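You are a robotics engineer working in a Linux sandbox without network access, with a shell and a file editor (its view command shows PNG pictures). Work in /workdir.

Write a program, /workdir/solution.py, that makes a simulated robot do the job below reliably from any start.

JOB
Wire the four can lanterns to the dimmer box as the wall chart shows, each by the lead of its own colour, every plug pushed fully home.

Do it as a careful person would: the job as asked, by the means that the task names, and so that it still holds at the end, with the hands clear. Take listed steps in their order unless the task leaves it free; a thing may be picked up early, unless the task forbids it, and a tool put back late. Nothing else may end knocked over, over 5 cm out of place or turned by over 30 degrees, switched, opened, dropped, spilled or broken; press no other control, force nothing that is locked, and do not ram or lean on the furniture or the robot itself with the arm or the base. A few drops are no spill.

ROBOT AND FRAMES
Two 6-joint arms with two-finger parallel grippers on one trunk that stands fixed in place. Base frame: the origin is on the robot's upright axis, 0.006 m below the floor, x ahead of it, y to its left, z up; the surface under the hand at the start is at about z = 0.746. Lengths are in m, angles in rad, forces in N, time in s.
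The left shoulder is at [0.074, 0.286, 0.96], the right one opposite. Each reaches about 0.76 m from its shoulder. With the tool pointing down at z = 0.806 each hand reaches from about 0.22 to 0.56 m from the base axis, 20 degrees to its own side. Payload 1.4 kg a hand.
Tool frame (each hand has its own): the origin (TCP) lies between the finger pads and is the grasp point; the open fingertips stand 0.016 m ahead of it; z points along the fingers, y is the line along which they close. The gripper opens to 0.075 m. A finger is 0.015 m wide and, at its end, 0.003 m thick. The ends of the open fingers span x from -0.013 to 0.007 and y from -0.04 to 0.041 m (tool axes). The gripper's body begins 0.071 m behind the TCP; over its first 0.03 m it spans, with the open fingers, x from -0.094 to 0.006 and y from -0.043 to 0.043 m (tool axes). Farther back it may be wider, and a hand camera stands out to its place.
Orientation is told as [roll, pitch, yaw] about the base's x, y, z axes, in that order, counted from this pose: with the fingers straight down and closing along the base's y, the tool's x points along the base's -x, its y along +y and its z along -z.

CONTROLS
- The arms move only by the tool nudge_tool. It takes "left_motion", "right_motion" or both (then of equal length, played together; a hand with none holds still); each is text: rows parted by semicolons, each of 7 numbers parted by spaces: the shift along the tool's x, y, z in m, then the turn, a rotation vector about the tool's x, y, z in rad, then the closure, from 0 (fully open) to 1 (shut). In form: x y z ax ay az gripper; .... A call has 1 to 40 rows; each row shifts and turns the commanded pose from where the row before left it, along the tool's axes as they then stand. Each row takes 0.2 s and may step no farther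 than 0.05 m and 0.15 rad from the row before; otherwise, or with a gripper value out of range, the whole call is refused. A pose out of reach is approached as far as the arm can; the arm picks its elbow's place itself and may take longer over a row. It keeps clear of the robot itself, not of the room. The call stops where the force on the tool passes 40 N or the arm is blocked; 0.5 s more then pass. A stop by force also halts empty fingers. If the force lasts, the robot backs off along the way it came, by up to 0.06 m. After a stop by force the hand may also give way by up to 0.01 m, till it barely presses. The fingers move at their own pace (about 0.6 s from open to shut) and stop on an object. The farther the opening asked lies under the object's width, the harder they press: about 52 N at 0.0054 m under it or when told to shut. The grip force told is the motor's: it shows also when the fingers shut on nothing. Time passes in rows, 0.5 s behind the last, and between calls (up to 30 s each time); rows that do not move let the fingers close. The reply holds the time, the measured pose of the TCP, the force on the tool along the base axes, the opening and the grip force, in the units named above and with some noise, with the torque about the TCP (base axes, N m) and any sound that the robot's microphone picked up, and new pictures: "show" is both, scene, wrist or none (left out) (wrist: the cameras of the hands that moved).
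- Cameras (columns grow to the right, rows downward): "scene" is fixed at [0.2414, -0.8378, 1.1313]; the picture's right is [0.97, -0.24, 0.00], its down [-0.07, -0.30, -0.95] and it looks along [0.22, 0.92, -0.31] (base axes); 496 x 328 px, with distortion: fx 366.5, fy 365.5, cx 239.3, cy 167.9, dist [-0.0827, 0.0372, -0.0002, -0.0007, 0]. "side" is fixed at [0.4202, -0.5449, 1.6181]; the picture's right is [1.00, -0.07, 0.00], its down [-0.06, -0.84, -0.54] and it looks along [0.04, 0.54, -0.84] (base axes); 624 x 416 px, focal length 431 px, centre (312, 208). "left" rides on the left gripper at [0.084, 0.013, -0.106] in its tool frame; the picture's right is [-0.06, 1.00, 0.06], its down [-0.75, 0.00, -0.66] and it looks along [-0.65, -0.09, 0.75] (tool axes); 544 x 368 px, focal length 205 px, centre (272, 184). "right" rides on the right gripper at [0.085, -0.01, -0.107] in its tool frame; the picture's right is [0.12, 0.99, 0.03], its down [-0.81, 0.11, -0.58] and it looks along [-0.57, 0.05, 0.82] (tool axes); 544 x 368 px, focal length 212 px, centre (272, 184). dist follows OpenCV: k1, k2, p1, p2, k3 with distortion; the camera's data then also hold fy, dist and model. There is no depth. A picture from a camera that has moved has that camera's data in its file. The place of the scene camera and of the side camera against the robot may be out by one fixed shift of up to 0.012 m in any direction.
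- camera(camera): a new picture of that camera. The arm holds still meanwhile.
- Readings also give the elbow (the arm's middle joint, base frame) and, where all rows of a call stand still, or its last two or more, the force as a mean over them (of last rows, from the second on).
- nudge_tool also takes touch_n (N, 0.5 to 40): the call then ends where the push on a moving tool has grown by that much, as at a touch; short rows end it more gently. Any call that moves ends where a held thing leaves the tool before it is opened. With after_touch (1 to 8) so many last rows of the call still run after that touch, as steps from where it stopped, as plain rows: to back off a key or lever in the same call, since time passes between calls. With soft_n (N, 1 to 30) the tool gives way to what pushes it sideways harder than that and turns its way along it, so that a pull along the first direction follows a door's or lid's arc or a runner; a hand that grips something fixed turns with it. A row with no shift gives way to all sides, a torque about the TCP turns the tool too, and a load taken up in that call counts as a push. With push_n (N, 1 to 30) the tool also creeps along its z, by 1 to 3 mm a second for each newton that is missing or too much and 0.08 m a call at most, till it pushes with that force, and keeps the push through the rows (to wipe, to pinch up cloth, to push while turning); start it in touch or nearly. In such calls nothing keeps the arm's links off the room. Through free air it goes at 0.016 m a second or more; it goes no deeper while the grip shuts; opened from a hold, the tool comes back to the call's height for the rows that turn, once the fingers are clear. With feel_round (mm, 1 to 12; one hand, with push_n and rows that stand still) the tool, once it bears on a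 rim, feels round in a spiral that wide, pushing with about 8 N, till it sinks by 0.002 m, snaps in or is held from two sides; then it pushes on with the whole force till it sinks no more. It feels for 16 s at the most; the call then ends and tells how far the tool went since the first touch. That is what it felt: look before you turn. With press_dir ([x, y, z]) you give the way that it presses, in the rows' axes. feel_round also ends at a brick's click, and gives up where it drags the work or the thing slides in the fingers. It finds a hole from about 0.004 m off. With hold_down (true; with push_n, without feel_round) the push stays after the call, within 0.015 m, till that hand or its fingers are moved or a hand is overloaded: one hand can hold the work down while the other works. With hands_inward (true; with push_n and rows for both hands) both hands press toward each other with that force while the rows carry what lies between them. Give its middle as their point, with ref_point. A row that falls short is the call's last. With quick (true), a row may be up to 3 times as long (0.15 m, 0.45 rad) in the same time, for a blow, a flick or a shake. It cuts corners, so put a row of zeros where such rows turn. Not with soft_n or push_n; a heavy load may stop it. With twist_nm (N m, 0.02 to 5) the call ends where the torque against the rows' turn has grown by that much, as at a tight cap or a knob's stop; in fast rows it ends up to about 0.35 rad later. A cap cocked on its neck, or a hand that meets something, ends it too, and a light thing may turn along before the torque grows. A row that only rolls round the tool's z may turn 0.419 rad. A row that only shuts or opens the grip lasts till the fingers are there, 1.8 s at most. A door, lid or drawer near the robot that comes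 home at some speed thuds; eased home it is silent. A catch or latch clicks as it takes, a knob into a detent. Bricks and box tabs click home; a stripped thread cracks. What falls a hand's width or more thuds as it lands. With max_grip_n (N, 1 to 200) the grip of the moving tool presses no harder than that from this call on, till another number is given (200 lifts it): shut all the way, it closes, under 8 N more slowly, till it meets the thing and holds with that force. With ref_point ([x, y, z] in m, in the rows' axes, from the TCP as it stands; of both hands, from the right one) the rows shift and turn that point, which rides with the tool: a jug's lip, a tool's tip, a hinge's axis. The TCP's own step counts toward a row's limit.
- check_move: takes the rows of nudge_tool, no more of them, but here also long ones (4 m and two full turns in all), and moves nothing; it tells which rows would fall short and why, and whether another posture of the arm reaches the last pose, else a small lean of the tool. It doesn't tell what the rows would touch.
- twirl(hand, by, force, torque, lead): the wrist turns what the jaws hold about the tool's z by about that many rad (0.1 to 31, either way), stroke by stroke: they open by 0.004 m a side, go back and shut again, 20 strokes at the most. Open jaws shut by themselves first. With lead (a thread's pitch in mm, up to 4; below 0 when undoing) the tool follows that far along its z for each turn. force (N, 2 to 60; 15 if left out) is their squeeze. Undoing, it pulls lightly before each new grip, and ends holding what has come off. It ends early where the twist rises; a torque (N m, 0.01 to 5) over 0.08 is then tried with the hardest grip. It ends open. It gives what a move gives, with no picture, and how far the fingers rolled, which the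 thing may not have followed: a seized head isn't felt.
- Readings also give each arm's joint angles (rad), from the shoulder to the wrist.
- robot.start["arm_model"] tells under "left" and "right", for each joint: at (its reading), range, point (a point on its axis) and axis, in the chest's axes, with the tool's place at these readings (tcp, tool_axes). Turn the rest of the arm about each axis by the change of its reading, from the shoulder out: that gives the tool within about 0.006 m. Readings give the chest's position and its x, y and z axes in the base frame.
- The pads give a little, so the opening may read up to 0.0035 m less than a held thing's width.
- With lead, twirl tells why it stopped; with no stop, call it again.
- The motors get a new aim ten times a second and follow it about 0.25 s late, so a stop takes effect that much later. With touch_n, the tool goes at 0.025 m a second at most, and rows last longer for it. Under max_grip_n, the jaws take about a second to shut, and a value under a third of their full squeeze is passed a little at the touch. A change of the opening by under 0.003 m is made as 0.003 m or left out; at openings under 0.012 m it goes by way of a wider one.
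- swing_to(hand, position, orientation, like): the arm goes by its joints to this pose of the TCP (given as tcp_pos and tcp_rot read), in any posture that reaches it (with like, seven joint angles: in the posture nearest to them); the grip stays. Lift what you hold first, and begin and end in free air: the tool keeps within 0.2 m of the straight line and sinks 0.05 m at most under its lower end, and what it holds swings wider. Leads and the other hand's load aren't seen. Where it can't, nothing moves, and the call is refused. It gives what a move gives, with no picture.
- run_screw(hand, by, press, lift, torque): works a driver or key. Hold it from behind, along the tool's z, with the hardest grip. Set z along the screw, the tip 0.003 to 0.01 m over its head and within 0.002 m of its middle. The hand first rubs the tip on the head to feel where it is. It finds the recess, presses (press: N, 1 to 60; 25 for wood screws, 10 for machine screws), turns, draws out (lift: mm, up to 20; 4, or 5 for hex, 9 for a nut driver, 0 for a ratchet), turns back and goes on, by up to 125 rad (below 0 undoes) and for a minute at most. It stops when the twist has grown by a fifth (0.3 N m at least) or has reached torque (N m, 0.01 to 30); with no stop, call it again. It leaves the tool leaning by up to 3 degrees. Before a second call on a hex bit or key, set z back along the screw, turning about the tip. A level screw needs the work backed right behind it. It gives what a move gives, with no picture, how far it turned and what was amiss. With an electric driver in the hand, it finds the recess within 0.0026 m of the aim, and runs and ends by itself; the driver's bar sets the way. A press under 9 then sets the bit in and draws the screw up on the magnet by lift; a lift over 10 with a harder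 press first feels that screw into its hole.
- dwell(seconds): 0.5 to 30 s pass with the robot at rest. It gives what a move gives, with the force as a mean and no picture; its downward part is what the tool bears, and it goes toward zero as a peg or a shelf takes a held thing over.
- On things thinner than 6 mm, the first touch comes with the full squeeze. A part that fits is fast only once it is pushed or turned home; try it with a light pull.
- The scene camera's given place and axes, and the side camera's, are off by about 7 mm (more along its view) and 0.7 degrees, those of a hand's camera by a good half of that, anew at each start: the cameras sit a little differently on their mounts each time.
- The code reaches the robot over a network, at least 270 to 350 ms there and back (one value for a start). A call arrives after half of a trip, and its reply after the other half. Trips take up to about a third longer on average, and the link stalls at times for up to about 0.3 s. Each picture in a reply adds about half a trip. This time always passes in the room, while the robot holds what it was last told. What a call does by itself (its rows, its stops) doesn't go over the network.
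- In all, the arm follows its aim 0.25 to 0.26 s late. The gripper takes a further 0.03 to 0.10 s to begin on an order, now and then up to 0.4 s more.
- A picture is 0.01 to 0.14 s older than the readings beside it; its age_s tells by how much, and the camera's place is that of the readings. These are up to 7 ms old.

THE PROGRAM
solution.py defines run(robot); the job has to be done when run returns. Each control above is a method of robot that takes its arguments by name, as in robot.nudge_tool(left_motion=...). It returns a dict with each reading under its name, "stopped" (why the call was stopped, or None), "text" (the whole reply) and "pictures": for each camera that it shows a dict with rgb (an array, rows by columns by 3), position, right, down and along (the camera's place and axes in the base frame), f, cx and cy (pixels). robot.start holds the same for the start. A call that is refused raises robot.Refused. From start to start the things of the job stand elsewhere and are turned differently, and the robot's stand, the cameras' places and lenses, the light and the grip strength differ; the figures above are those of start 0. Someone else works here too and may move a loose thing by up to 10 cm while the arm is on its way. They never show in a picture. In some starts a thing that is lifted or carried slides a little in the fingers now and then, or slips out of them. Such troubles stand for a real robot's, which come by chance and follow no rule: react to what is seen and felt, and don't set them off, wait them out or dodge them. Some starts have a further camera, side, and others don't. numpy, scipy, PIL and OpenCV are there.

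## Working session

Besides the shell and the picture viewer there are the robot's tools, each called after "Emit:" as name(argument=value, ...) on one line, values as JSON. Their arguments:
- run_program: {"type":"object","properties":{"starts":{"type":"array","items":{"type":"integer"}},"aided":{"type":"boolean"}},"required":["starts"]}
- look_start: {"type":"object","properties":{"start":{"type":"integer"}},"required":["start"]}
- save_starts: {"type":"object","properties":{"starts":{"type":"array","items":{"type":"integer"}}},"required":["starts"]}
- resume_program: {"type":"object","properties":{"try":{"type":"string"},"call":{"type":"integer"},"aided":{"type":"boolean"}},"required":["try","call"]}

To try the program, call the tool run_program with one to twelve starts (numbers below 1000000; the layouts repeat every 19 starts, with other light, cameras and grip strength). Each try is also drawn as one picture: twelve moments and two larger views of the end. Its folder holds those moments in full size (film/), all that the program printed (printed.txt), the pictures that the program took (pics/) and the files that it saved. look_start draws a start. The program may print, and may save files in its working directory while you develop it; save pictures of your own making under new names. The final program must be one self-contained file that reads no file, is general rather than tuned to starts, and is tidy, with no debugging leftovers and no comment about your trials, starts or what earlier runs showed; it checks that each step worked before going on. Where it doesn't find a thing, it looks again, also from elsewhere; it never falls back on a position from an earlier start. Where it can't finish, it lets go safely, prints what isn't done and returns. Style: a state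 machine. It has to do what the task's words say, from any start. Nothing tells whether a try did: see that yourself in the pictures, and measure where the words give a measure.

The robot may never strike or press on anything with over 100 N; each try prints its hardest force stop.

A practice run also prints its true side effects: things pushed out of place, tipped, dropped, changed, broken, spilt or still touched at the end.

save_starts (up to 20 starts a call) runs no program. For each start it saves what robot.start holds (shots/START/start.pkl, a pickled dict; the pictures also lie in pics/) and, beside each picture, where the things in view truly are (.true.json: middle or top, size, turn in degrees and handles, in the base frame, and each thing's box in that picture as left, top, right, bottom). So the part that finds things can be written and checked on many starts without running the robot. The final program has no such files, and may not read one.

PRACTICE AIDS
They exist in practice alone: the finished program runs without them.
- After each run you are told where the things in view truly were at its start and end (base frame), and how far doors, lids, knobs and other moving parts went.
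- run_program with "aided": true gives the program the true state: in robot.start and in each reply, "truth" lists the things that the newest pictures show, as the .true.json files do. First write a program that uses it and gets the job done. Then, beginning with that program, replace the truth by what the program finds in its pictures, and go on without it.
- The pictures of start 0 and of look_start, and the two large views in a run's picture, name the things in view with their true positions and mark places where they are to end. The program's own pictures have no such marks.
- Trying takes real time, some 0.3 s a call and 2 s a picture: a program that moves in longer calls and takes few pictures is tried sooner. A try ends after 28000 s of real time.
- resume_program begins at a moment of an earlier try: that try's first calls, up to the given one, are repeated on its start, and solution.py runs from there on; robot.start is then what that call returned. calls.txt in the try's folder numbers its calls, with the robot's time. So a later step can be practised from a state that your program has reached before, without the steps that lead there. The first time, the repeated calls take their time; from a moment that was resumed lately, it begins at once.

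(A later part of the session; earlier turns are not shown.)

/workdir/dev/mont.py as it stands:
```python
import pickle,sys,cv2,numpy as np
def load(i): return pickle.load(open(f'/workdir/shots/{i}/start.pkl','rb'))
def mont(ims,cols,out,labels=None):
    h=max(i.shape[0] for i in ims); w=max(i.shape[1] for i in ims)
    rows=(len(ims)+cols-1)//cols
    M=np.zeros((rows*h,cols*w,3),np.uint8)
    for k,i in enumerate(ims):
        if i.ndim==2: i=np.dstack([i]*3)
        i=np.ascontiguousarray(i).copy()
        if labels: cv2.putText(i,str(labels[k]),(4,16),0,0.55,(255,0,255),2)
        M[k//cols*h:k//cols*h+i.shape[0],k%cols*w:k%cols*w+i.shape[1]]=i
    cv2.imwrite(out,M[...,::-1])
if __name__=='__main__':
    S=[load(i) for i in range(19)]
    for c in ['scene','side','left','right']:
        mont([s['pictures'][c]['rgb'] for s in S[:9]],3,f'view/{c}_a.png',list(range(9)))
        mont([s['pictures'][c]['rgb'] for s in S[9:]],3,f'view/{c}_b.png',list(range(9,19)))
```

View /workdir/runs/066_start1143/film.png

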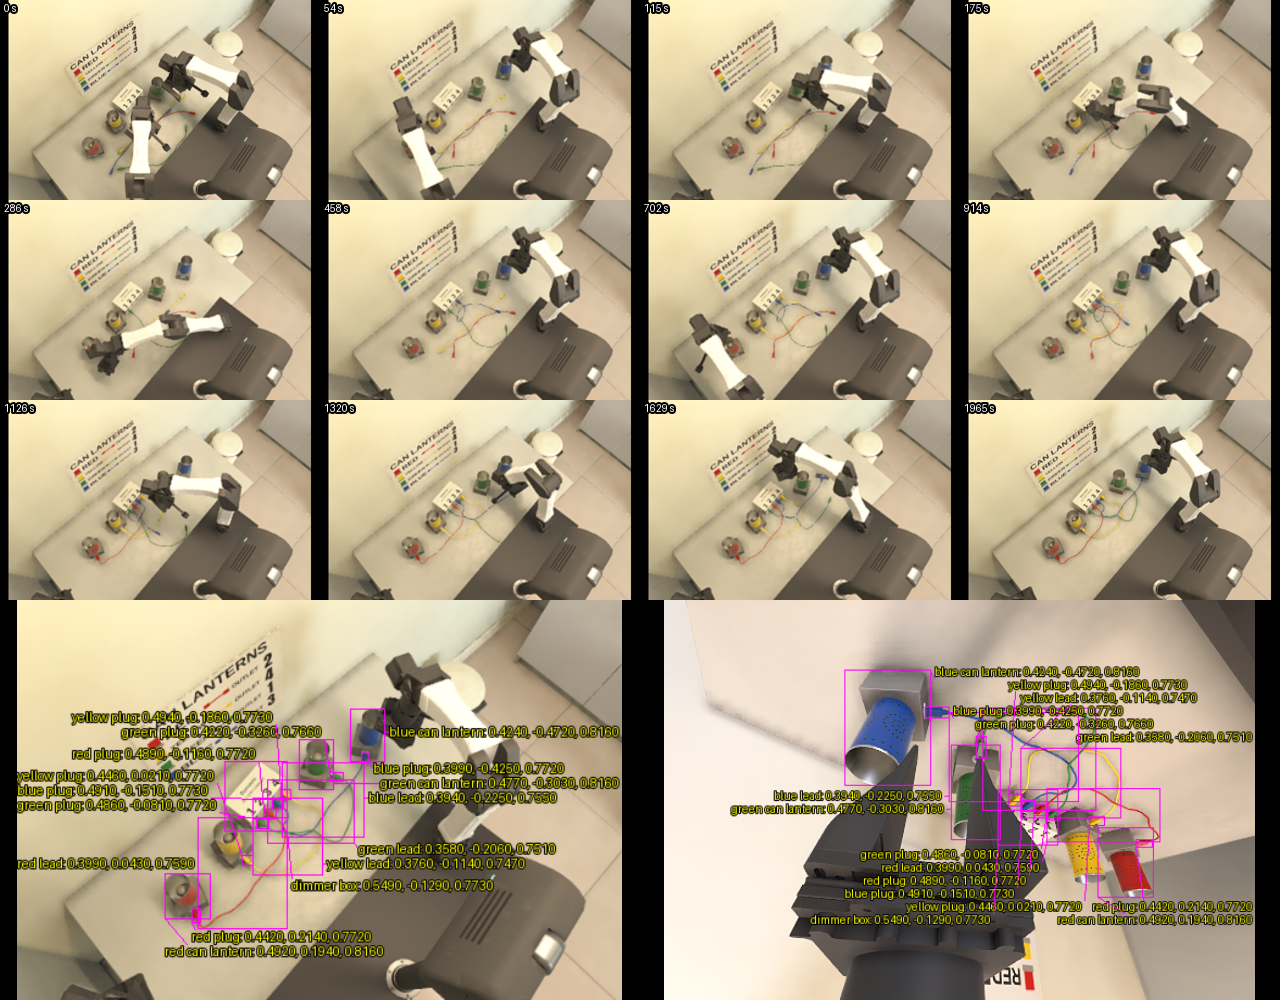

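View /workdir/runs/066_start1144/film.png

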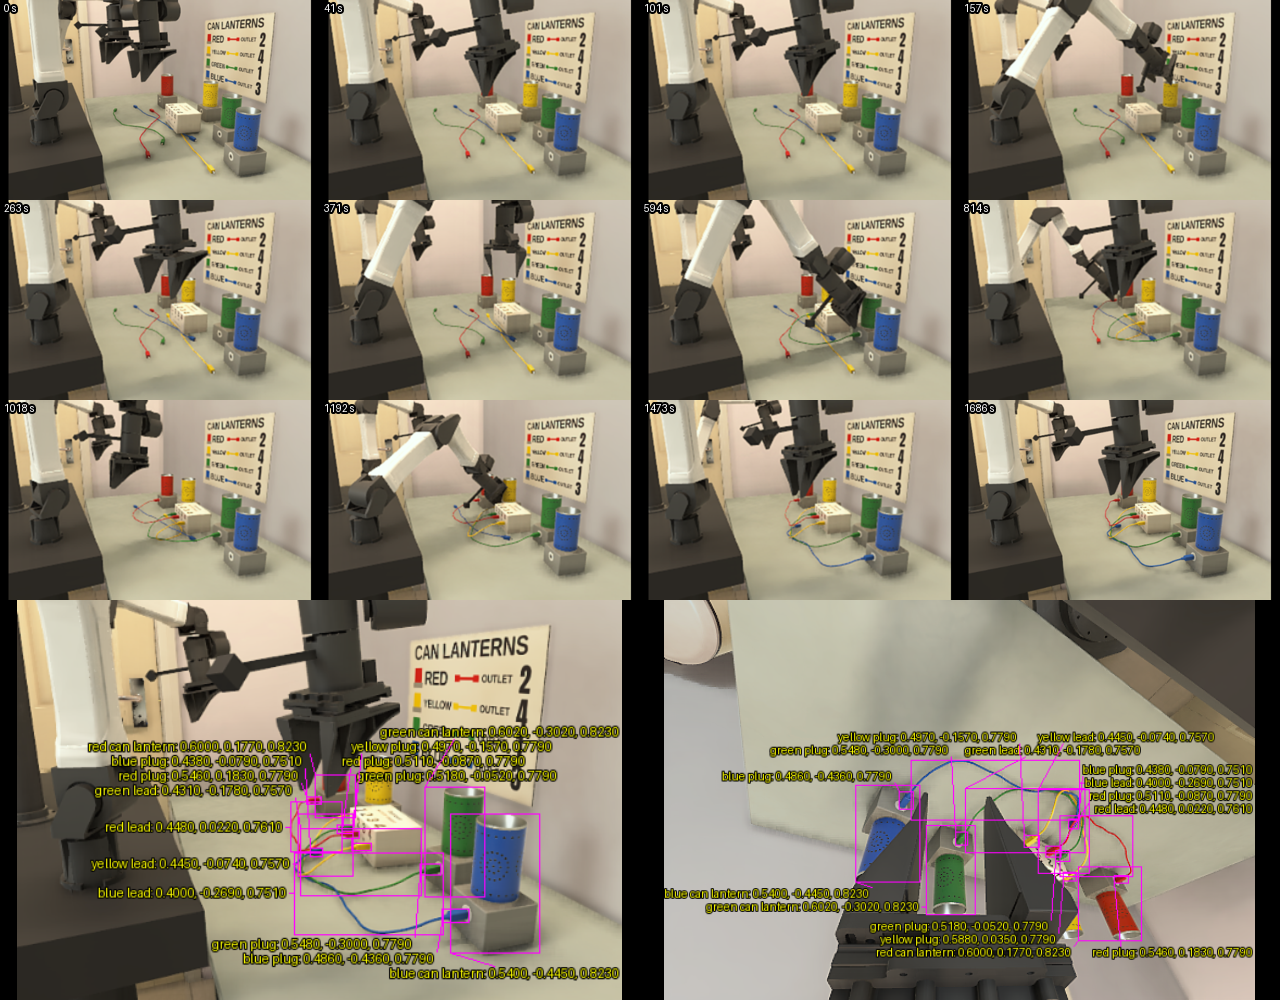

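```bash
cd /workdir && tail -130 runs/066_start1143/calls.txt | cut -c1-170; cat dev/rp.py
```

```text
656 1618.8 s nudge_tool
657 1620.7 s nudge_tool
658 1622.5 s nudge_tool
659 1624.2 s nudge_tool
660 1624.5 s camera
661 1629.0 s nudge_tool
662 1629.3 s camera
663 1633.6 s nudge_tool
664 1634.0 s camera
665 1638.3 s nudge_tool
666 1638.7 s camera
667 1643.1 s nudge_tool
668 1643.5 s camera
669 1648.0 s nudge_tool
670 1648.4 s camera
671 1654.3 s swing_to
672 1655.4 s swing_to
673 1656.6 s nudge_tool
674 1662.2 s nudge_tool
675 1662.5 s camera
676 1668.0 s nudge_tool
677 1669.4 s nudge_tool
678 1672.4 s nudge_tool
679 1672.7 s camera
680 1675.0 s nudge_tool
681 1677.0 s nudge_tool
682 1679.1 s nudge_tool
683 1681.2 s nudge_tool
684 1683.2 s nudge_tool
685 1685.1 s nudge_tool
686 1685.4 s camera
687 1688.2 s nudge_tool
688 1688.5 s camera
689 1691.0 s nudge_tool
690 1691.2 s camera
691 1693.7 s nudge_tool
692 1696.5 s nudge_tool
693 1702.5 s nudge_tool
694 1709.3 s nudge_tool
695 1714.3 s nudge_tool
696 1719.1 s nudge_tool
697 1724.0 s nudge_tool
698 1728.8 s nudge_tool
699 1733.7 s nudge_tool
700 1738.5 s nudge_tool
701 1743.4 s nudge_tool
702 1745.0 s nudge_tool
703 1746.9 s nudge_tool
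704 1749.3 s nudge_tool
705 1751.4 s nudge_tool
706 1753.5 s nudge_tool
707 1755.5 s nudge_tool
708 1757.5 s nudge_tool
709 1759.5 s nudge_tool
710 1761.5 s nudge_tool
711 1763.6 s nudge_tool
712 1765.6 s nudge_tool
713 1767.8 s nudge_tool
714 1769.8 s nudge_tool
715 1771.6 s nudge_tool
716 1773.4 s nudge_tool
717 1773.7 s camera
718 1778.2 s nudge_tool
719 1778.5 s camera
720 1782.9 s nudge_tool
721 1783.2 s camera
722 1787.4 s nudge_tool
723 1787.7 s camera
724 1792.2 s nudge_tool
725 1792.5 s camera
726 1796.6 s nudge_tool
727 1797.0 s camera
728 1805.7 s nudge_tool
729 1806.1 s camera
730 1809.5 s nudge_tool
731 1809.8 s camera
732 1815.1 s nudge_tool
733 1815.4 s camera
734 1820.9 s nudge_tool
735 1824.6 s nudge_tool
736 1824.9 s camera
737 1828.3 s nudge_tool
738 1828.7 s camera
739 1833.8 s nudge_tool
740 1834.1 s camera
741 1839.4 s nudge_tool
742 1850.7 s swing_to
743 1851.7 s swing_to
744 1853.1 s nudge_tool
745 1857.3 s nudge_tool
746 1857.6 s camera
747 1863.2 s nudge_tool
748 1864.7 s nudge_tool
749 1870.0 s nudge_tool
750 1874.8 s nudge_tool
751 1879.7 s nudge_tool
752 1884.6 s nudge_tool
753 1889.5 s nudge_tool
754 1894.3 s nudge_tool
755 1899.1 s nudge_tool
756 1900.8 s nudge_tool
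757 1902.3 s nudge_tool
758 1904.7 s nudge_tool
759 1906.9 s nudge_tool
760 1909.0 s nudge_tool
761 1911.1 s nudge_tool
762 1913.1 s nudge_tool
763 1915.1 s nudge_tool
764 1917.1 s nudge_tool
765 1919.1 s nudge_tool
766 1921.1 s nudge_tool
767 1923.0 s nudge_tool
768 1924.8 s nudge_tool
769 1926.7 s nudge_tool
770 1928.4 s nudge_tool
771 1928.7 s camera
772 1933.2 s nudge_tool
773 1933.5 s camera
774 1937.7 s nudge_tool
775 1938.1 s camera
776 1942.3 s nudge_tool
777 1942.7 s camera
778 1947.2 s nudge_tool
779 1947.5 s camera
780 1951.9 s nudge_tool
781 1952.2 s camera
782 1960.7 s swing_to
783 1961.7 s swing_to
784 1963.1 s nudge_tool
785 1964.6 s nudge_tool
"""replay helpers: views and snapshots of a run"""
import os; os.path.exists("/workdir/view/a.png") and os.remove("/workdir/view/a.png")
from sol import *
import glob,json,pickle
from mont import mont
np.set_printoptions(precision=1,suppress=True,linewidth=200)
class Run:
    def __init__(s,name):
        s.d=d=glob.glob('/workdir/runs/'+name)[0]
        C=[int(l.split()[0]) for l in open(d+'/calls.txt') if 'camera' in l and l[0].isdigit()]
        F=sorted([f for f in glob.glob(d+'/pics/*.png') if '/000_' not in f],key=lambda f:int(f.split('/')[-1].split('_')[0]))
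        s.mv=pickle.load(open(d+'/moves.pkl','rb'))
        s.M=dict(zip(C[::-1],F[::-1])); s.N=sorted(int(f.split('_')[-1][:-4]) for f in glob.glob(d+'/snap_*.pkl'))
    def snap(s,n):
        D=pickle.load(open(f'{s.d}/snap_{max(k for k in s.N if k<=n)}.pkl','rb')); S=D['scene']
        S.leads={c:g for c,g in S.leads.items() if g.dtype!=np.uint8}
        if not hasattr(S,'rolls'): S.rolls=dict(S.seated); S.seated=list(S.seated); S.close_ups=[]; S.snapped=set(S.seated)
        for t in S.standing+S.plugs: t.leeway=getattr(t,'leeway',ANYWHERE)
        return D
    def view(s,n,S=None,opening=None):
        f=s.M[n]; h=f.split('_')[-1][:-4]; J=json.load(open(f[:-4]+'.json')); J['rgb']=cv2.imread(f)[...,::-1]
        if not hasattr(s,'mv'): s.mv=pickle.load(open(s.d+'/moves.pkl','rb'))
        q={m[0]:m[4] for m in s.mv if m[1]<=n}; o=[x for x in HANDS if x!=h][0]
        opening=opening or [m[6] for m in s.mv if m[1]<=n and m[0]==h][-1]
        v=View(J,h,q[h],opening,arm_hulls(o,q[o]+S.offsets[o],0.02,S.mounts[o]) if S and o in q else [])
        return S.set_camera(v) if S else v
def overlay(v,things,z=6,w=30,c=None,pts=()):
    c=np.round(v.project(apply(v.tool,0.012*Z)) if c is None else c).astype(int); lo=c-w
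    im=cv2.resize(np.clip(v.image,0,255).astype(np.uint8)[lo[1]:lo[1]+2*w,lo[0]:lo[0]+2*w],None,fx=z,fy=z,interpolation=cv2.INTER_CUBIC)
    px=lambda p:tuple(np.round((p-lo+.5)*z-.5).astype(int).tolist())
    for t in things:
        C=np.array(list(itertools.product((-1,1),repeat=3)))
        for a,b in itertools.combinations(C,2):
            if (a!=b).sum()==1: cv2.line(im,*[px(v.project(apply(t.frame,x*Plug.HALF))) for x in (a,b)],(255,0,255),1,cv2.LINE_AA)
        cv2.circle(im,px(v.project(apply(t.frame,Plug.TIP*X))),3,(0,255,255),-1)
    for p in pts: cv2.circle(im,px(p),2,(255,255,255),-1)
    return im[::-1,::-1]
def full(v,S,things=None,sight=(),z=1.0):
    im=np.ascontiguousarray(cv2.resize(np.clip(v.image,0,255).astype(np.uint8),None,fx=z,fy=z,interpolation=cv2.INTER_CUBIC))
    px=lambda p:tuple(np.round((np.nan_to_num(p,nan=-99).clip(-3000,3000)+.5)*z-.5).astype(int).tolist())
    C=np.array(list(itertools.product((-1,1),repeat=3)))
    for t in things or S.standing:
        dx,dy,_,lo,hi=t.SOLIDS[0]
        if isinstance(t,Plug): dx=Plug.HALF[0]
        for a,b in itertools.combinations(C,2):
            P=[v.project(apply(t.frame,x*(dx,dy,(hi-lo)/2)+(hi+lo)/2*Z)) for x in (a,b)]
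            if (a!=b).sum()==1 and np.isfinite(P).all(): cv2.line(im,*map(px,P),(255,0,255),1,cv2.LINE_AA)
    for s in sight:
        if s.view is v:
            for p,e in zip(s.pixels,s.errors()): cv2.circle(im,px(p),2,(0,255,255) if abs(e)<1.8 else (255,0,0),-1)
    return im[::-1,::-1]
```

```bash
cd /workdir && cat src/p4_scene.py
```

```text
# ---------------------------------------------------------------- the scene, as the pictures tell it


class Plan:
    """A grid over the table top, seen from above."""

    LOW, HIGH = np.array([0.15, -0.62]), np.array([0.78, 0.62])

    def __init__(self, cell):
        x, y = np.mgrid[self.LOW[0]:self.HIGH[0]:cell, self.LOW[1]:self.HIGH[1]:cell]
        self.cell, self.spots = cell, np.dstack([x, y, 0 * x])

    def read(self, grid, points):
        return sample(grid, ((points[..., :2] - self.LOW) / self.cell)[..., ::-1])

    def cell_of(self, point):
        return length(self.spots - point).argmin()

    def ways_from(self, tolls, point):
        """The least cost of getting from a point to each cell, and the cell before it on that way."""
        cells, flat = np.arange(tolls.size).reshape(tolls.shape)[1:-1, 1:-1].ravel(), tolls.ravel()
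        steps = np.array([(0, 1), (1, -1), (1, 0), (1, 1)])
        here, there = np.broadcast_arrays(cells[:, None], cells[:, None] + steps @ (tolls.shape[1], 1))
        costs = (flat[here] + flat[there]) / 2 * length(steps) * self.cell
        graph = sparse.csr_matrix((costs.ravel(), (here.ravel(), there.ravel())), (tolls.size, tolls.size))
        return sparse.csgraph.dijkstra(graph, directed=False, indices=self.cell_of(point), return_predecessors=True)

    def way(self, tolls, point, cell):
        """The cells along the cheapest way from a point to a cell."""
        (_, before), cells = self.ways_from(tolls, point), [cell]
        while before[cells[-1]] >= 0:
            cells.append(before[cells[-1]])
        return cells[::-1]

    def steps(self, cells):
        return np.diff(ndimage.gaussian_filter1d(self.spots.reshape(-1, 3)[cells], 3, axis=0, mode="nearest"), axis=0)

    def way_by(self, tolls, ends, cell):
        """The smoothest way from one end to a cell and, if there are two ends, on by another way to the second."""
        loops = []
        for first, second in itertools.permutations(ends, 2):
            out, used = self.way(tolls, first, cell), np.zeros(tolls.shape)
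            used.flat[out] = 1
            loops.append(out + self.way(tolls + 4 * widen(used, 2), second, cell)[-2::-1])
        return min(loops or [self.way(tolls, ends[0], cell)],
                   key=lambda cells: (np.diff(self.steps(cells), axis=0) ** 2).sum())

    def thread(self, tolls, seen, ends, long):
        """The cells along a lead this long. If the way between its ends is shorter, it goes by the farthest seen."""
        direct = self.way(tolls, ends[0], self.cell_of(ends[-1]))
        if length(self.steps(direct)).sum() < 0.8 * long:
            far = np.array([length(self.spots - end).ravel() for end in ends])
            costs = sum(self.ways_from(tolls, end)[0].clip(0, 99) for end in ends)
            for doubt in np.array([0.06, 0.12, 0.18]) * len(ends):
                gains = seen.ravel() * (far.min(0) > 0.045) * (far.sum(0) - doubt * costs)
                cells = self.way_by(tolls, ends, gains.argmax())
                if gains.max() > 0 and length(self.steps(cells)).sum() < 1.05 * long:
                    return cells
        return direct

    def blend(self, views, images, hiddens, height):
        """The images laid on a level plane, each counting the more the nearer and steeper it looks."""
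        spots, total, weights = (self.spots + height * Z).astype(np.float32), 0, 0.02
        for view, image, hidden in zip(views, images, hiddens):
            pixels, above = view.project(spots), max(view.eye[2] - height, 0)
            weight = sample(~hidden, pixels) * (0.1 * above / length(spots - view.eye) ** 3) ** 1.5
            total, weights = total + sample(image, pixels) * weight[..., None], weights + weight[..., None]
        return total / weights


class Socket(NamedTuple):
    colour: str
    on_box: bool

    @property
    def mate(self):
        """The socket for the other end of the same lead."""
        return Socket(self.colour, not self.on_box)


SOCKETS = [Socket(colour, on_box) for colour in COLOURS for on_box in (False, True)]
LEAD_LENGTH, LEAD_STEP = 0.415, 0.004


class Scene:
    """Where everything is, and how each arm's readings differ from the truth."""

    def __init__(self, table):
        self.table, self.scale, self.chart = table, 1.0, {}
        self.rolls = {}  # the sockets that have been given their plugs, and how each plug was rolled
        self.seated = []  # those that still hold them
        self.snapped = set()  # those in which they were heard to snap in
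        self.shallow = {}  # those whose plugs are not home, and by how much
        self.offsets = {hand: np.zeros(6) for hand in HANDS}
        self.skews = {hand: np.zeros(3) for hand in HANDS}
        self.mounts, self.lanterns, self.box, self.plugs = {}, {}, None, []
        self.leads = {}  # points along each lead, from one plug to the other
        self.close_ups = []  # near views of plugs, since which nothing has been moved

    @property
    def standing(self):
        return [*([self.box] if self.box else []), *self.lanterns.values()]

    @property
    def pending(self):
        return [socket for socket in SOCKETS if socket not in self.seated]

    @property
    def undone(self):
        return [*self.pending, *self.shallow]

    def sockets_for(self, thing):
        return [socket for socket in self.pending if socket.colour == thing.colour]

    def holder(self, socket):
        return self.box if socket.on_box else self.lanterns[socket.colour]

    def socket_pose(self, socket):
        return self.holder(socket).socket(self.chart[socket.colour])

    def plug_in(self, socket):
        """The plug as it sits in this socket when it is home."""
        pose = self.socket_pose(socket) @ shift((Plug.PIN - Plug.TIP) * self.scale * X)
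        plug = Plug(socket.colour, pose @ turn("x", wrap(4 * self.rolls.get(socket, 0)) / 4), self.scale)
        plug.known, plug.leeway = pose, NEARBY
        plug.rest, plug.up = plug.place[2] - self.table, plug.pose[:3, 2]
        return plug

    def obstacles(self, *without):
        """Everything on the table, but for these things and the plugs in these sockets."""
        seated = [self.plug_in(one) for one in self.seated if one not in without and self.holder(one) not in without]
        return [thing for thing in self.standing + self.plugs + seated if thing not in without]

    def with_lantern(self, colour, pose):
        """The scene as it would be with a lantern elsewhere, or without it."""
        other = copy.copy(self)
        other.lanterns = {key: one for key, one in self.lanterns.items() if key != colour}
        if pose is not None:
            other.lanterns[colour] = Lantern(colour, pose, self.scale)
        return other

    def span(self, colour):
        """How far a lead must reach from socket to socket, passing in front of what stands between them."""
        ends = np.array([apply(self.socket_pose(Socket(colour, end)), -0.05 * X)[:2] for end in (False, True)])
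        right, left = ends[np.argsort(ends[:, 1])]
        feet = np.vstack([apply(one.pose, one.footprint(0.004))[:, :2] for one in self.standing])
        front = np.interp(feet[:, 1], (right[1], left[1]), (right[0], left[0]), -1, -1)
        hull = cv2.convexHull(np.float32([*ends, *feet[feet[:, 0] < front]]))
        return cv2.arcLength(hull, True) - length(left - right)

    def havens(self):
        """Where the box's top must go for its feet to be off the leads under it; nothing if it is clear of them."""
        depth, width = np.multiply(Box.SOLIDS[0][:2], self.scale)
        x, y, _ = apply(np.linalg.inv(self.box.pose), self.other_leads(None)).T
        deep = (x + depth)[(abs(y) < width + 0.002) & (x < depth)].max(initial=0)
        return [] if deep < 0.004 or self.rolls else [Box("box", self.box.pose @ shift((deep + 0.032) * X), self.scale)]

    def plugs_of(self, colour):
        return [one for one in self.obstacles() if isinstance(one, Plug) and one.colour == colour]

    def lead_from(self, thing):
        """The points of a thing's lead, beginning at its own end."""
        lead = self.leads[thing.colour]
        return min(lead, lead[::-1], key=lambda points: length(points[0] - thing.end))

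    def other_leads(self, colour):
        return np.vstack([9 * X] + [lead for other, lead in self.leads.items() if other != colour])

    def leads_behind(self, places):
        """How many leads pass behind each of these places."""
        return np.sum([((abs(lead[:, 1] - places[..., 1:2]) < 0.02) & (lead[:, 0] > places[..., :1])).any(-1)
                       for lead in self.leads.values()], 0)

    def loose_ends(self):
        """The loose plugs, and the last piece that is seen of each lead whose second plug was not found."""
        return self.plugs + [Piece(colour, shift(lead[-1]), self.scale, lead[-1])
                             for colour, lead in self.leads.items() if len(self.plugs_of(colour)) < 2
                             and any(socket.colour == colour and socket not in self.rolls for socket in SOCKETS)]

    def pieces(self, end):
        """Pieces of a lead, ever farther from one of its ends and pointing to it, and how far along each is."""
        lead = self.lead_from(end)
        for i in range(5, len(lead) - 25, 3):
            place, (x, y, _) = np.maximum(lead[i], (-1, -1, self.table + Piece.REST)), lead[i - 2] - lead[i + 2]
            yield Piece(end.colour, level(place, np.arctan2(y, x)), self.scale, lead[0]), i * LEAD_STEP

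    def drape(self, plug, pose):
        """How a lead would about lie if this plug of it were brought to a pose."""
        lead = self.lead_from(plug)
        start, ways = apply(pose, -Plug.TAIL * X), np.array([-pose[:3, 0], unit(lead[-8:][0] - lead[-1])])
        t = np.linspace(0, 1, int(LEAD_LENGTH / LEAD_STEP))[:, None]
        for first, second in np.arange(0.05, 0.35, 0.02)[:, None, None] * ways:
            curve = start + (lead[-1] - start) * t * t * (3 - 2 * t) + 3 * t * (1 - t) * ((1 - t) * first + t * second)
            if length(np.diff(curve, axis=0)).sum() > LEAD_LENGTH * self.scale:
                break
        return curve

    def set_camera(self, view):
        view.mount = spin(self.skews[view.hand], 0.014 * Z) @ self.mounts[view.hand]
        view.tool, view.pivots, view.axes = chain(view.hand, view.joints + self.offsets[view.hand] + view.play)
        view.pose = view.tool @ view.mount
        return view

    def hidden(self, view, thing=None):
        """The pixels in which the thing, or else the table, is covered by the hand, by what stands or by a lead."""
        nearer, covered = self.standing, view.robot_mask()
        if isinstance(thing, Plug):
            sight = np.linspace(view.eye, thing.place, 60)[:-3]
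            nearer = [other for other in nearer if other.distance(sight).min() < 0.01]
            covered |= view.coloured & ~widen(view.masks[thing.colour], 1)
        elif thing:
            far = length(thing.place - view.eye)
            nearer = [one for one in nearer if one.colour != thing.colour and length(one.place - view.eye) < far]
        return covered | widen(view.cover(hull for other in nearer for hull in other.hulls()), 1)

    def adjust(self, sightings, calibrate=False, play=0.004, rounds=4):
        """Fits the things, and if asked the arms, the table and the scale too, to the sightings."""
        views, things = [list(dict.fromkeys(part)) for part in zip(*[(s.view, s.thing) for s in sightings])]
        blocks, size = {}, 0
        for key, count in [(key, 6) for key in views + things] + [(hand, 9) for hand in HANDS] + [("room", 2)]:
            blocks[key], size = slice(size, size + count), size + count
        free = size if calibrate else size - 20
        for _ in range(rounds):
            rows, errors = [], []

            def expect(key, error, noise):
                rows.append(np.zeros((len(error), size)))
                rows[-1][:, blocks[key]] = np.diag(1 / np.broadcast_to(noise, len(error)))
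                errors.append(np.divide(error, noise))

            for s in sightings:
                world, error = apply(s.thing.frame, s.points), s.errors()
                depth, across = s.view.depth(world)[:, None], s.normals @ s.view.pose[:3, :2].T
                aside = (across * (world - s.view.eye)).sum(1, keepdims=True)
                pull = s.view.focal / depth * (across - aside / depth * s.view.pose[:3, 2])
                joints = -np.einsum("ijk,ik->ij", np.cross(s.view.axes, world[:, None] - s.view.pivots), pull)
                skew = -np.cross(world - apply(s.view.tool, 0.014 * Z), pull) @ s.view.tool[:3, :3]
                row = np.zeros((len(error), size))
                row[:, blocks[s.thing]] = np.hstack([pull, np.cross(world - s.thing.place, pull)])
                row[:, blocks[s.view]] = joints
                row[:, blocks[s.view.hand]] = np.hstack([joints, skew])
                row[:, -1] = (pull * (world - s.thing.place)).sum(1)
                weight = 1 / np.hypot(s.noise, error / 2)
                rows.append(row * weight[:, None])
                errors.append(error * weight)
            for thing in things:
                expect(thing, *thing.doubt(self.table))
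                rows[-1][2, -2] = -1 / thing.GIVE[0]
            for view in views:
                expect(view, -view.play, play)
            for hand in HANDS:
                expect(hand, -np.r_[self.offsets[hand], self.skews[hand]], np.repeat([0.015, 0.035, 0.006], 3))
            expect("room", [0, 1 - self.scale], [0.01, 0.03])

            step = np.zeros(size)
            matrix = np.vstack(rows)[:, :free]
            step[:free] = np.linalg.solve(matrix.T @ matrix, matrix.T @ np.concatenate(errors))
            self.table, self.scale = self.table + step[-2], self.scale + step[-1]
            for hand in HANDS:
                self.offsets[hand] += step[blocks[hand]][:6]
                self.skews[hand] += step[blocks[hand]][6:]
            for thing in things:
                move = step[blocks[thing]]
                thing.pose, thing.scale = shift(move[:3]) @ spin(move[3:], thing.place) @ thing.pose, self.scale
            for view in views:
                view.play += step[blocks[view]]
                self.set_camera(view)

    def sightings(self, views, things, reach):
        return [s for view in views for thing in things for s in thing.sightings(view, reach, self.hidden(view, thing))]

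    def refine(self, views, things, reaches, **options):
        """Looks for the things' edges and marks ever more narrowly, fits them, and tells what was seen."""
        for reach in reaches:
            sightings = self.sightings(views, things, reach)
            if not sightings:
                break
            self.adjust(sightings, **options)
        return sightings

    def spot_lantern(self, colour, views):
        """The sightings of a can that stands where the most views show one of this colour."""
        middle = np.mean(Lantern.PAINT) * Z
< truncated lines 284-305 >
....003, 0.003))
        ring_score, edge_score, edge_count = trust * np.cos(headings - lantern.heading), 0, 10
        for view in views:
            shown = ~(self.hidden(view, lantern) | widen(view.cover(lantern.hulls()[1:]), 1))
            clear, light = shown & ~widen(view.coloured, 2), np.log(view.grey + 10)
            pixels = view.project(rings)
            hole, ring, face = sample(light, pixels).reshape(-1, 3, 12).transpose(1, 0, 2)
            contrast = np.minimum(np.percentile(ring - face, 30, axis=1), 2 * (ring - hole).mean(1))
            facing = -(unit(view.eye - rings[:, 0]) * frames[:, :3, 0]).sum(1)
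            uncovered = sample(clear, pixels).mean(1) > 0.85
            ring_score += uncovered * (facing - 0.25).clip(0) * (contrast - 0.08).clip(-0.08)
            if Socket(lantern.colour, False) in self.rolls:
                plugged = sample(shown & view.masks[lantern.colour], view.project(plugs)).mean(1)
                ring_score += 0.3 * (facing > 0) * plugged ** 2
            pixels = view.project(edges)
            across = unit(view.project(edges + alongs * 0.001) - pixels)[..., ::-1] * (1.5, -1.5)
            eyes = apply(np.linalg.inv(frames), view.eye)[:, None] - points - 0.0315 * Z
            seen = np.einsum("jkl,ijl->ijk", normals, eyes).max(2) > 0
            seen &= (sample(clear, pixels) > 0.9) & view.inside(pixels)
            steps = abs(sample(light, pixels + across) - sample(light, pixels - across))
            edge_score += (seen * steps.clip(0, 0.3)).sum(1)
            edge_count += seen.sum(1)
        edge_score /= edge_count
        return level(lantern.place, headings[np.argmax(ring_score + edge_score / (edge_score.max() + 1e-6))])

    def spot_box(self, views):
        """The box's pose, found by the row of digits on its top; None if they are not seen."""
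        plan = Plan(0.002)
        ink = [1 - view.grey / (ndimage.grey_closing(view.grey, 9) + 1) for view in views]
        hiddens = [view.robot_mask() | widen(view.coloured, 3) for view in views]
        picture = plan.blend(views, [one[..., None] for one in ink], hiddens, self.table + Box.HEIGHT * self.scale)
        picture = picture[..., 0].astype(np.float32)
        spots, best, pose = (plan.spots[:81, :81] - plan.spots[40, 40]) / self.scale, 0.4, None
        shade = np.prod([digit_print(n, ((2.5 - n) * Box.PITCH - spots[..., 1]) / 0.0238, spots[..., 0] / 0.0238)
                         for n in STROKES], 0)
        strip = (abs(spots[..., 0]) < 0.02) & (abs(spots[..., 1]) < 0.075)
        print_ = ndimage.gaussian_filter(1 - shade, 0.8)
        print_ = unit(((print_ - print_[strip].mean()) * strip).ravel()).reshape(strip.shape)
        for heading in np.radians(np.arange(-111, 112, 3)):
            pixels = (apply(turn("z", -heading), spots * self.scale) / plan.cell + 40)[..., 1::-1]
            turned, flat = sample(print_, pixels), sample(strip, pixels)
            match, mean, power = (cv2.filter2D(image, -1, kernel) for image, kernel in
                                  ((picture, turned), (picture, flat), (picture ** 2, flat)))
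            likeness = match / np.sqrt((power - mean ** 2 / flat.sum()).clip(0) + 0.5)
            if likeness.max() > best:
                best, place = likeness.max(), plan.spots.reshape(-1, 3)[likeness.argmax()] + self.table * Z
                pose = level(place, heading) @ shift(0.0289 * self.scale * X)
        return pose

    def spot_plugs(self, views):
        """Finds the plugs that lie on the table."""
        plan = Plan(0.001)
        images = [np.dstack([view.masks[colour] for colour in COLOURS]) for view in views]
        coloured = [one.hulls()[-1] for one in (*self.lanterns.values(), *map(self.plug_in, self.seated))]
        hiddens = [self.hidden(view) | widen(view.cover(coloured), 4) for view in views]
        maps = plan.blend(views, images, hiddens, self.table + Plug.REST)
        maps /= 1 - 0.8 * (maps.sum(2, keepdims=True) - maps)
        inner = [(x, y, 0) for x in np.linspace(-0.01, 0.01, 5) for y in (-0.0035, 0, 0.0035)]
        outer = [(x, y, 0) for x in np.linspace(-0.022, 0.014, 7) for y in (-0.011, 0.011)]
        tail = np.outer(np.linspace(-0.018, -0.03, 5), X)
        tries = level(np.array(list(itertools.product(*[np.arange(-3, 4) * 0.0015] * 2, [0])))[:, None],
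                      np.radians(np.arange(0, 360, 6))).reshape(-1, 4, 4)
        self.plugs = []
        for colour, grid in zip(COLOURS, np.moveaxis(maps, 2, 0)):
            grid = np.ascontiguousarray(grid, np.float32)
            mass, found = cv2.GaussianBlur(grid, (0, 0), 6), []
            for place in plan.spots[(mass > 0.42) & (mass == ndimage.maximum_filter(mass, 25))]:
                poses = shift(place + (self.table + Plug.REST) * Z) @ tries
                body, beside, behind, ahead = (plan.read(grid, apply(poses, part)).mean(1)
                                               for part in (inner, outer, tail, -tail))
                scores = body - 0.6 * beside + 0.3 * (behind - ahead)
                found.append((scores.max(), Plug(colour, poses[scores.argmax()], self.scale)))
            found.sort(key=lambda one: -one[0])
            loose = sum(socket.colour == colour for socket in self.pending)
            self.plugs += [plug for score, plug in found[:loose] if score > 0.7]
        self.refine(views, self.standing + self.plugs, (0.005, 0.003))
        for plug in self.plugs:
            if sum(plug.sense(view, self.hidden(view, plug)) for view in views + self.close_ups) < Plug.REVERSED:
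                plug.pose = plug.pose @ turn("z", np.pi)

    def trace_leads(self, views):
        """Follows each lead from plug to plug, or as far as it is seen, along where the views agree on it."""
        plan, heights = Plan(0.003), np.arange(0.002, 0.08, 0.006)
        spots, total, weights = np.float32(plan.spots + np.outer(self.table + heights, Z)[:, None, None]), 6, 2
        for view in views:
            traces, pixels = np.dstack(list(view.traces())), view.project(spots)
            cans = widen(view.cover(one.hulls()[1] for one in self.lanterns.values()), 4)
            gaps = ndimage.distance_transform_edt(~traces | cans[..., None], (1, 1, 9))
            gaps = np.minimum(gaps, np.where(self.hidden(view) | traces.any(2), 3, 5)[..., None])
            weight = sample(~view.robot_mask(), pixels)[..., None] / length(spots - view.eye)[..., None] ** 2
            total, weights = total + sample(gaps, pixels) * weight, weights + weight
        covered = np.min([one.distance(spots[0]) for one in self.standing], 0) < 0
        self.leads = {}
        for colour, misfit in zip(COLOURS, np.moveaxis(total / weights, 3, 0) + 4 * heights[:, None, None]):
            ends = [plug.end * (1, 1, 0) for plug in self.plugs_of(colour)]
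            if not ends:
                continue
            handled = any(socket.colour == colour for socket in self.rolls)
            tolls = 1 + misfit.min(0) ** 2 + 2 * handled * covered
            cells = plan.thread(tolls, misfit.min(0) < 1.3, ends, LEAD_LENGTH * self.scale)
            levels = ndimage.median_filter(misfit.argmin(0).ravel()[cells], 9)
            way = ndimage.gaussian_filter1d(spots.reshape(len(heights), -1, 3)[levels, cells], 2, axis=0)
            along = np.cumsum(length(np.diff(way[:, :2], axis=0, prepend=way[:1, :2])))
            self.leads[colour] = np.transpose([np.interp(np.arange(0, along[-1] + LEAD_STEP, LEAD_STEP), along, part)
                                               for part in way.T])

    def survey(self, views):
        """Calibrates the arms and finds everything from scratch. Tells whether all that stands was found."""
        for view in views:
            self.set_camera(view)
        for _ in range(2):
            sightings = [self.spot_lantern(colour, views) for colour in COLOURS]
            if not all(sightings):
                return False
            self.adjust(sum(sightings, []), calibrate=True, rounds=8)
        self.lanterns = {some[0].thing.colour: some[0].thing for some in sightings}
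        self.refine(views, self.lanterns.values(), (0.012, 0.006), calibrate=True)
        pose = self.spot_box(views)
        if pose is None:
            return False
        self.box = Box("box", pose, self.scale)
        for colour, can in self.lanterns.items():
            self.lanterns[colour] = Lantern(colour, self.faced(can, views, 0.02), self.scale)
        self.refine(views, self.standing, (0.006,), calibrate=True)
        self.spot_plugs(views)
        return self.box.confirmed(self.refine(views, self.standing + self.plugs, (0.006, 0.004), calibrate=True))

    def track(self, views, loose, reaches=(0.01, 0.004), **options):
        """Fits new views to what stands, letting the loose things shift a little, and tells what was seen."""
        for thing in self.standing:
            thing.expect(NEARBY if thing in loose else UNMOVED)
        return self.refine(views, self.standing, reaches, **options)

    def orient(self, views):
        """Fits new views roughly to what stands, however far the arm's play has put them off."""
        self.track(views, [], (0.025, 0.015), play=0.01)

    def follow_plug(self, view, plug):
        """Fits a plug to a close view of it. Tells whether it is seen there."""
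        shifts = np.array(list(itertools.product(*[np.arange(-8, 9) * 0.0025] * 2, [0])))
        body = apply(shift(shifts) @ plug.frame, np.vstack([CORNERS * Plug.HALF * part for part in (0.3, 0.75)]))
        fill = sample(view.masks[plug.colour] & ~self.hidden(view), view.project(body)).mean(1)
        if plug in self.plugs:
            plug.pose = shift(shifts[np.argmax(fill - 2 * np.sqrt(length(shifts)))]) @ plug.pose
        plug.expect(NEARBY)
        self.close_ups.append(view)
        sightings = self.refine([view], [*self.standing, plug], (0.008, 0.004, 0.002))
        return len(plug.agreed(sightings)) >= 6 and not plug.missing(sightings, 0, 0.4)

    def support(self, views, thing, pose):
        """How well the views agree with a thing and its plugs if it is fitted from this pose on, and where it ends."""
        thing.pose = pose
        for _ in range(2):
            self.track(views, [thing])
        parts = [thing, *(self.plug_in(socket) for socket in self.rolls if self.holder(socket) is thing)]
        sightings = self.sightings(views, parts, 0.004)
        return sum(len(part.agreed(sightings)) for part in parts) - sum(s.missed for s in sightings) / 2, thing.pose

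    def other_pose(self, views, thing, lost):
        """Where a thing that is lost may stand instead, and which way a lantern may face."""
        if thing is self.box:
            return self.spot_box(views) if lost else None
        for found in self.spot_lantern(thing.colour, views)[:1] if lost else ():
            self.refine(views, [found.thing], (0.02, 0.012, 0.006), play=0.002)
            thing = Can(thing.colour, level(found.thing.place, thing.heading), self.scale)
        return self.faced(thing, views, 0.1)

    def update(self, views):
        """Follows what stands in new views, finding it anew if need be. Tells whether all is seen where it was."""
        before = np.array([thing.pose for thing in self.standing])
        self.orient(views)
        sightings = self.track(views, self.standing)
        lost = [thing for thing in self.standing if not thing.confirmed(sightings)]
        for thing, known in zip(self.standing, before):
            other = self.other_pose(views, thing, thing in lost)
            others = [other] if other is not None and apart(other, thing.pose, 0.01, 0.15) else []
            if others or apart(known, thing.pose, 0.003, 0.04):
                fits = [self.support(views, thing, pose) for pose in (thing.pose, *others)]
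                _, thing.pose = max(fits, key=lambda fit: fit[0])
        return not (lost or apart(before, [thing.pose for thing in self.standing], 0.015, 0.12).any())

    def gaps(self, views):
        """How far each plug that was put into a socket stands out from home; infinite where it is gone."""
        plugs = {socket: self.plug_in(socket) for socket in self.rolls}
        sightings = self.refine(views, [*self.standing, *plugs.values()], (0.007, 0.003))
        return {socket: np.inf if plug.missing(sightings, 13, 0.3)
                else -apply(np.linalg.inv(self.plug_in(socket).pose), plug.place)[0] for socket, plug in plugs.items()}

    def held_plug(self, view, colour, expected):
        """How much higher and more pitched than expected the held plug is; None if it is not there."""
        frame = view.tool @ expected
        eye = apply(np.linalg.inv(frame), view.eye)
        heights = np.arange(-0.03, 0.03, 0.0002)
        rises, pitches = np.mgrid[-0.008:0.008:0.0002, -0.4:0.4:0.01]
        poses = shift(rises[..., None] * Z) @ turn("y", pitches)
        corners = apply(poses, list(itertools.product((-1, 1), [0], (-1, 1))) * Plug.HALF * self.scale) - eye
        outline = eye[2] - eye[0] * corners[..., 2] / corners[..., 0]
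        score = -0.4 * np.log1p((pitches / 0.05) ** 2) - 0.2 * np.log1p((rises / 0.002) ** 2)
        can = view.cover(self.lanterns[colour].hulls()[1:])
        for side, edge, half, share in ((1, outline.max(-1), 0.003, 50), (-1, outline.min(-1), 0.005, 75)):
            columns = np.linspace(-half, half, 11) + side * Plug.HALF[0] * eye[1] / abs(eye[0])
            pixels = view.project(apply(frame, heights[:, None, None] * Z + columns[:, None] * Y))
            light = np.log(sample(view.image, pixels) + 12)
            tinge = np.tanh(sample(view.tinge(colour), pixels).clip(0) / 0.15)
            sharp = length(np.roll(light, 2, 0) - np.roll(light, -2, 0))
            ending = np.roll(tinge, 9 * side, 0) - np.roll(tinge, -9 * side, 0)
            evidence = sharp / (ndimage.maximum_filter(sharp, (13, 1)) + 0.06) * (0.8 + 1.2 * ending)
            evidence[sample(can, pixels) > 0] = 1.3
            score += np.interp(edge, heights, np.percentile(evidence, share, axis=1))
        best = np.unravel_index(score.argmax(), score.shape)
        tail = apply(frame @ poses[best], CORNERS * (0.003, 0.002, 0.002) - 0.017 * X)
        there = sample((view.tinge(colour) > 0.7 * HUES[colour][2]) | view.coloured, view.project(tail)).mean() > 0.6
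        return (rises[best], pitches[best]) if there else None

    def socket_seen(self, view, socket, before):
        """The shift of a socket's mouth from where its holder's model has it; the one before if it is covered."""
        holder, pose = self.holder(socket), self.socket_pose(socket)
        mark = holder.marks(self.chart[socket.colour])[0]
        pixel, likeness = view.find_mark(mark, holder.frame, 0.003, self.hidden(view, holder) | widen(view.coloured, 1))
        if likeness < 0.72:
            return before
        ray = view.rays(pixel)
        return view.eye + ray * ((place_of(pose) - view.eye) @ pose[:3, 0]) / (ray @ pose[:3, 0]) - place_of(pose)
```

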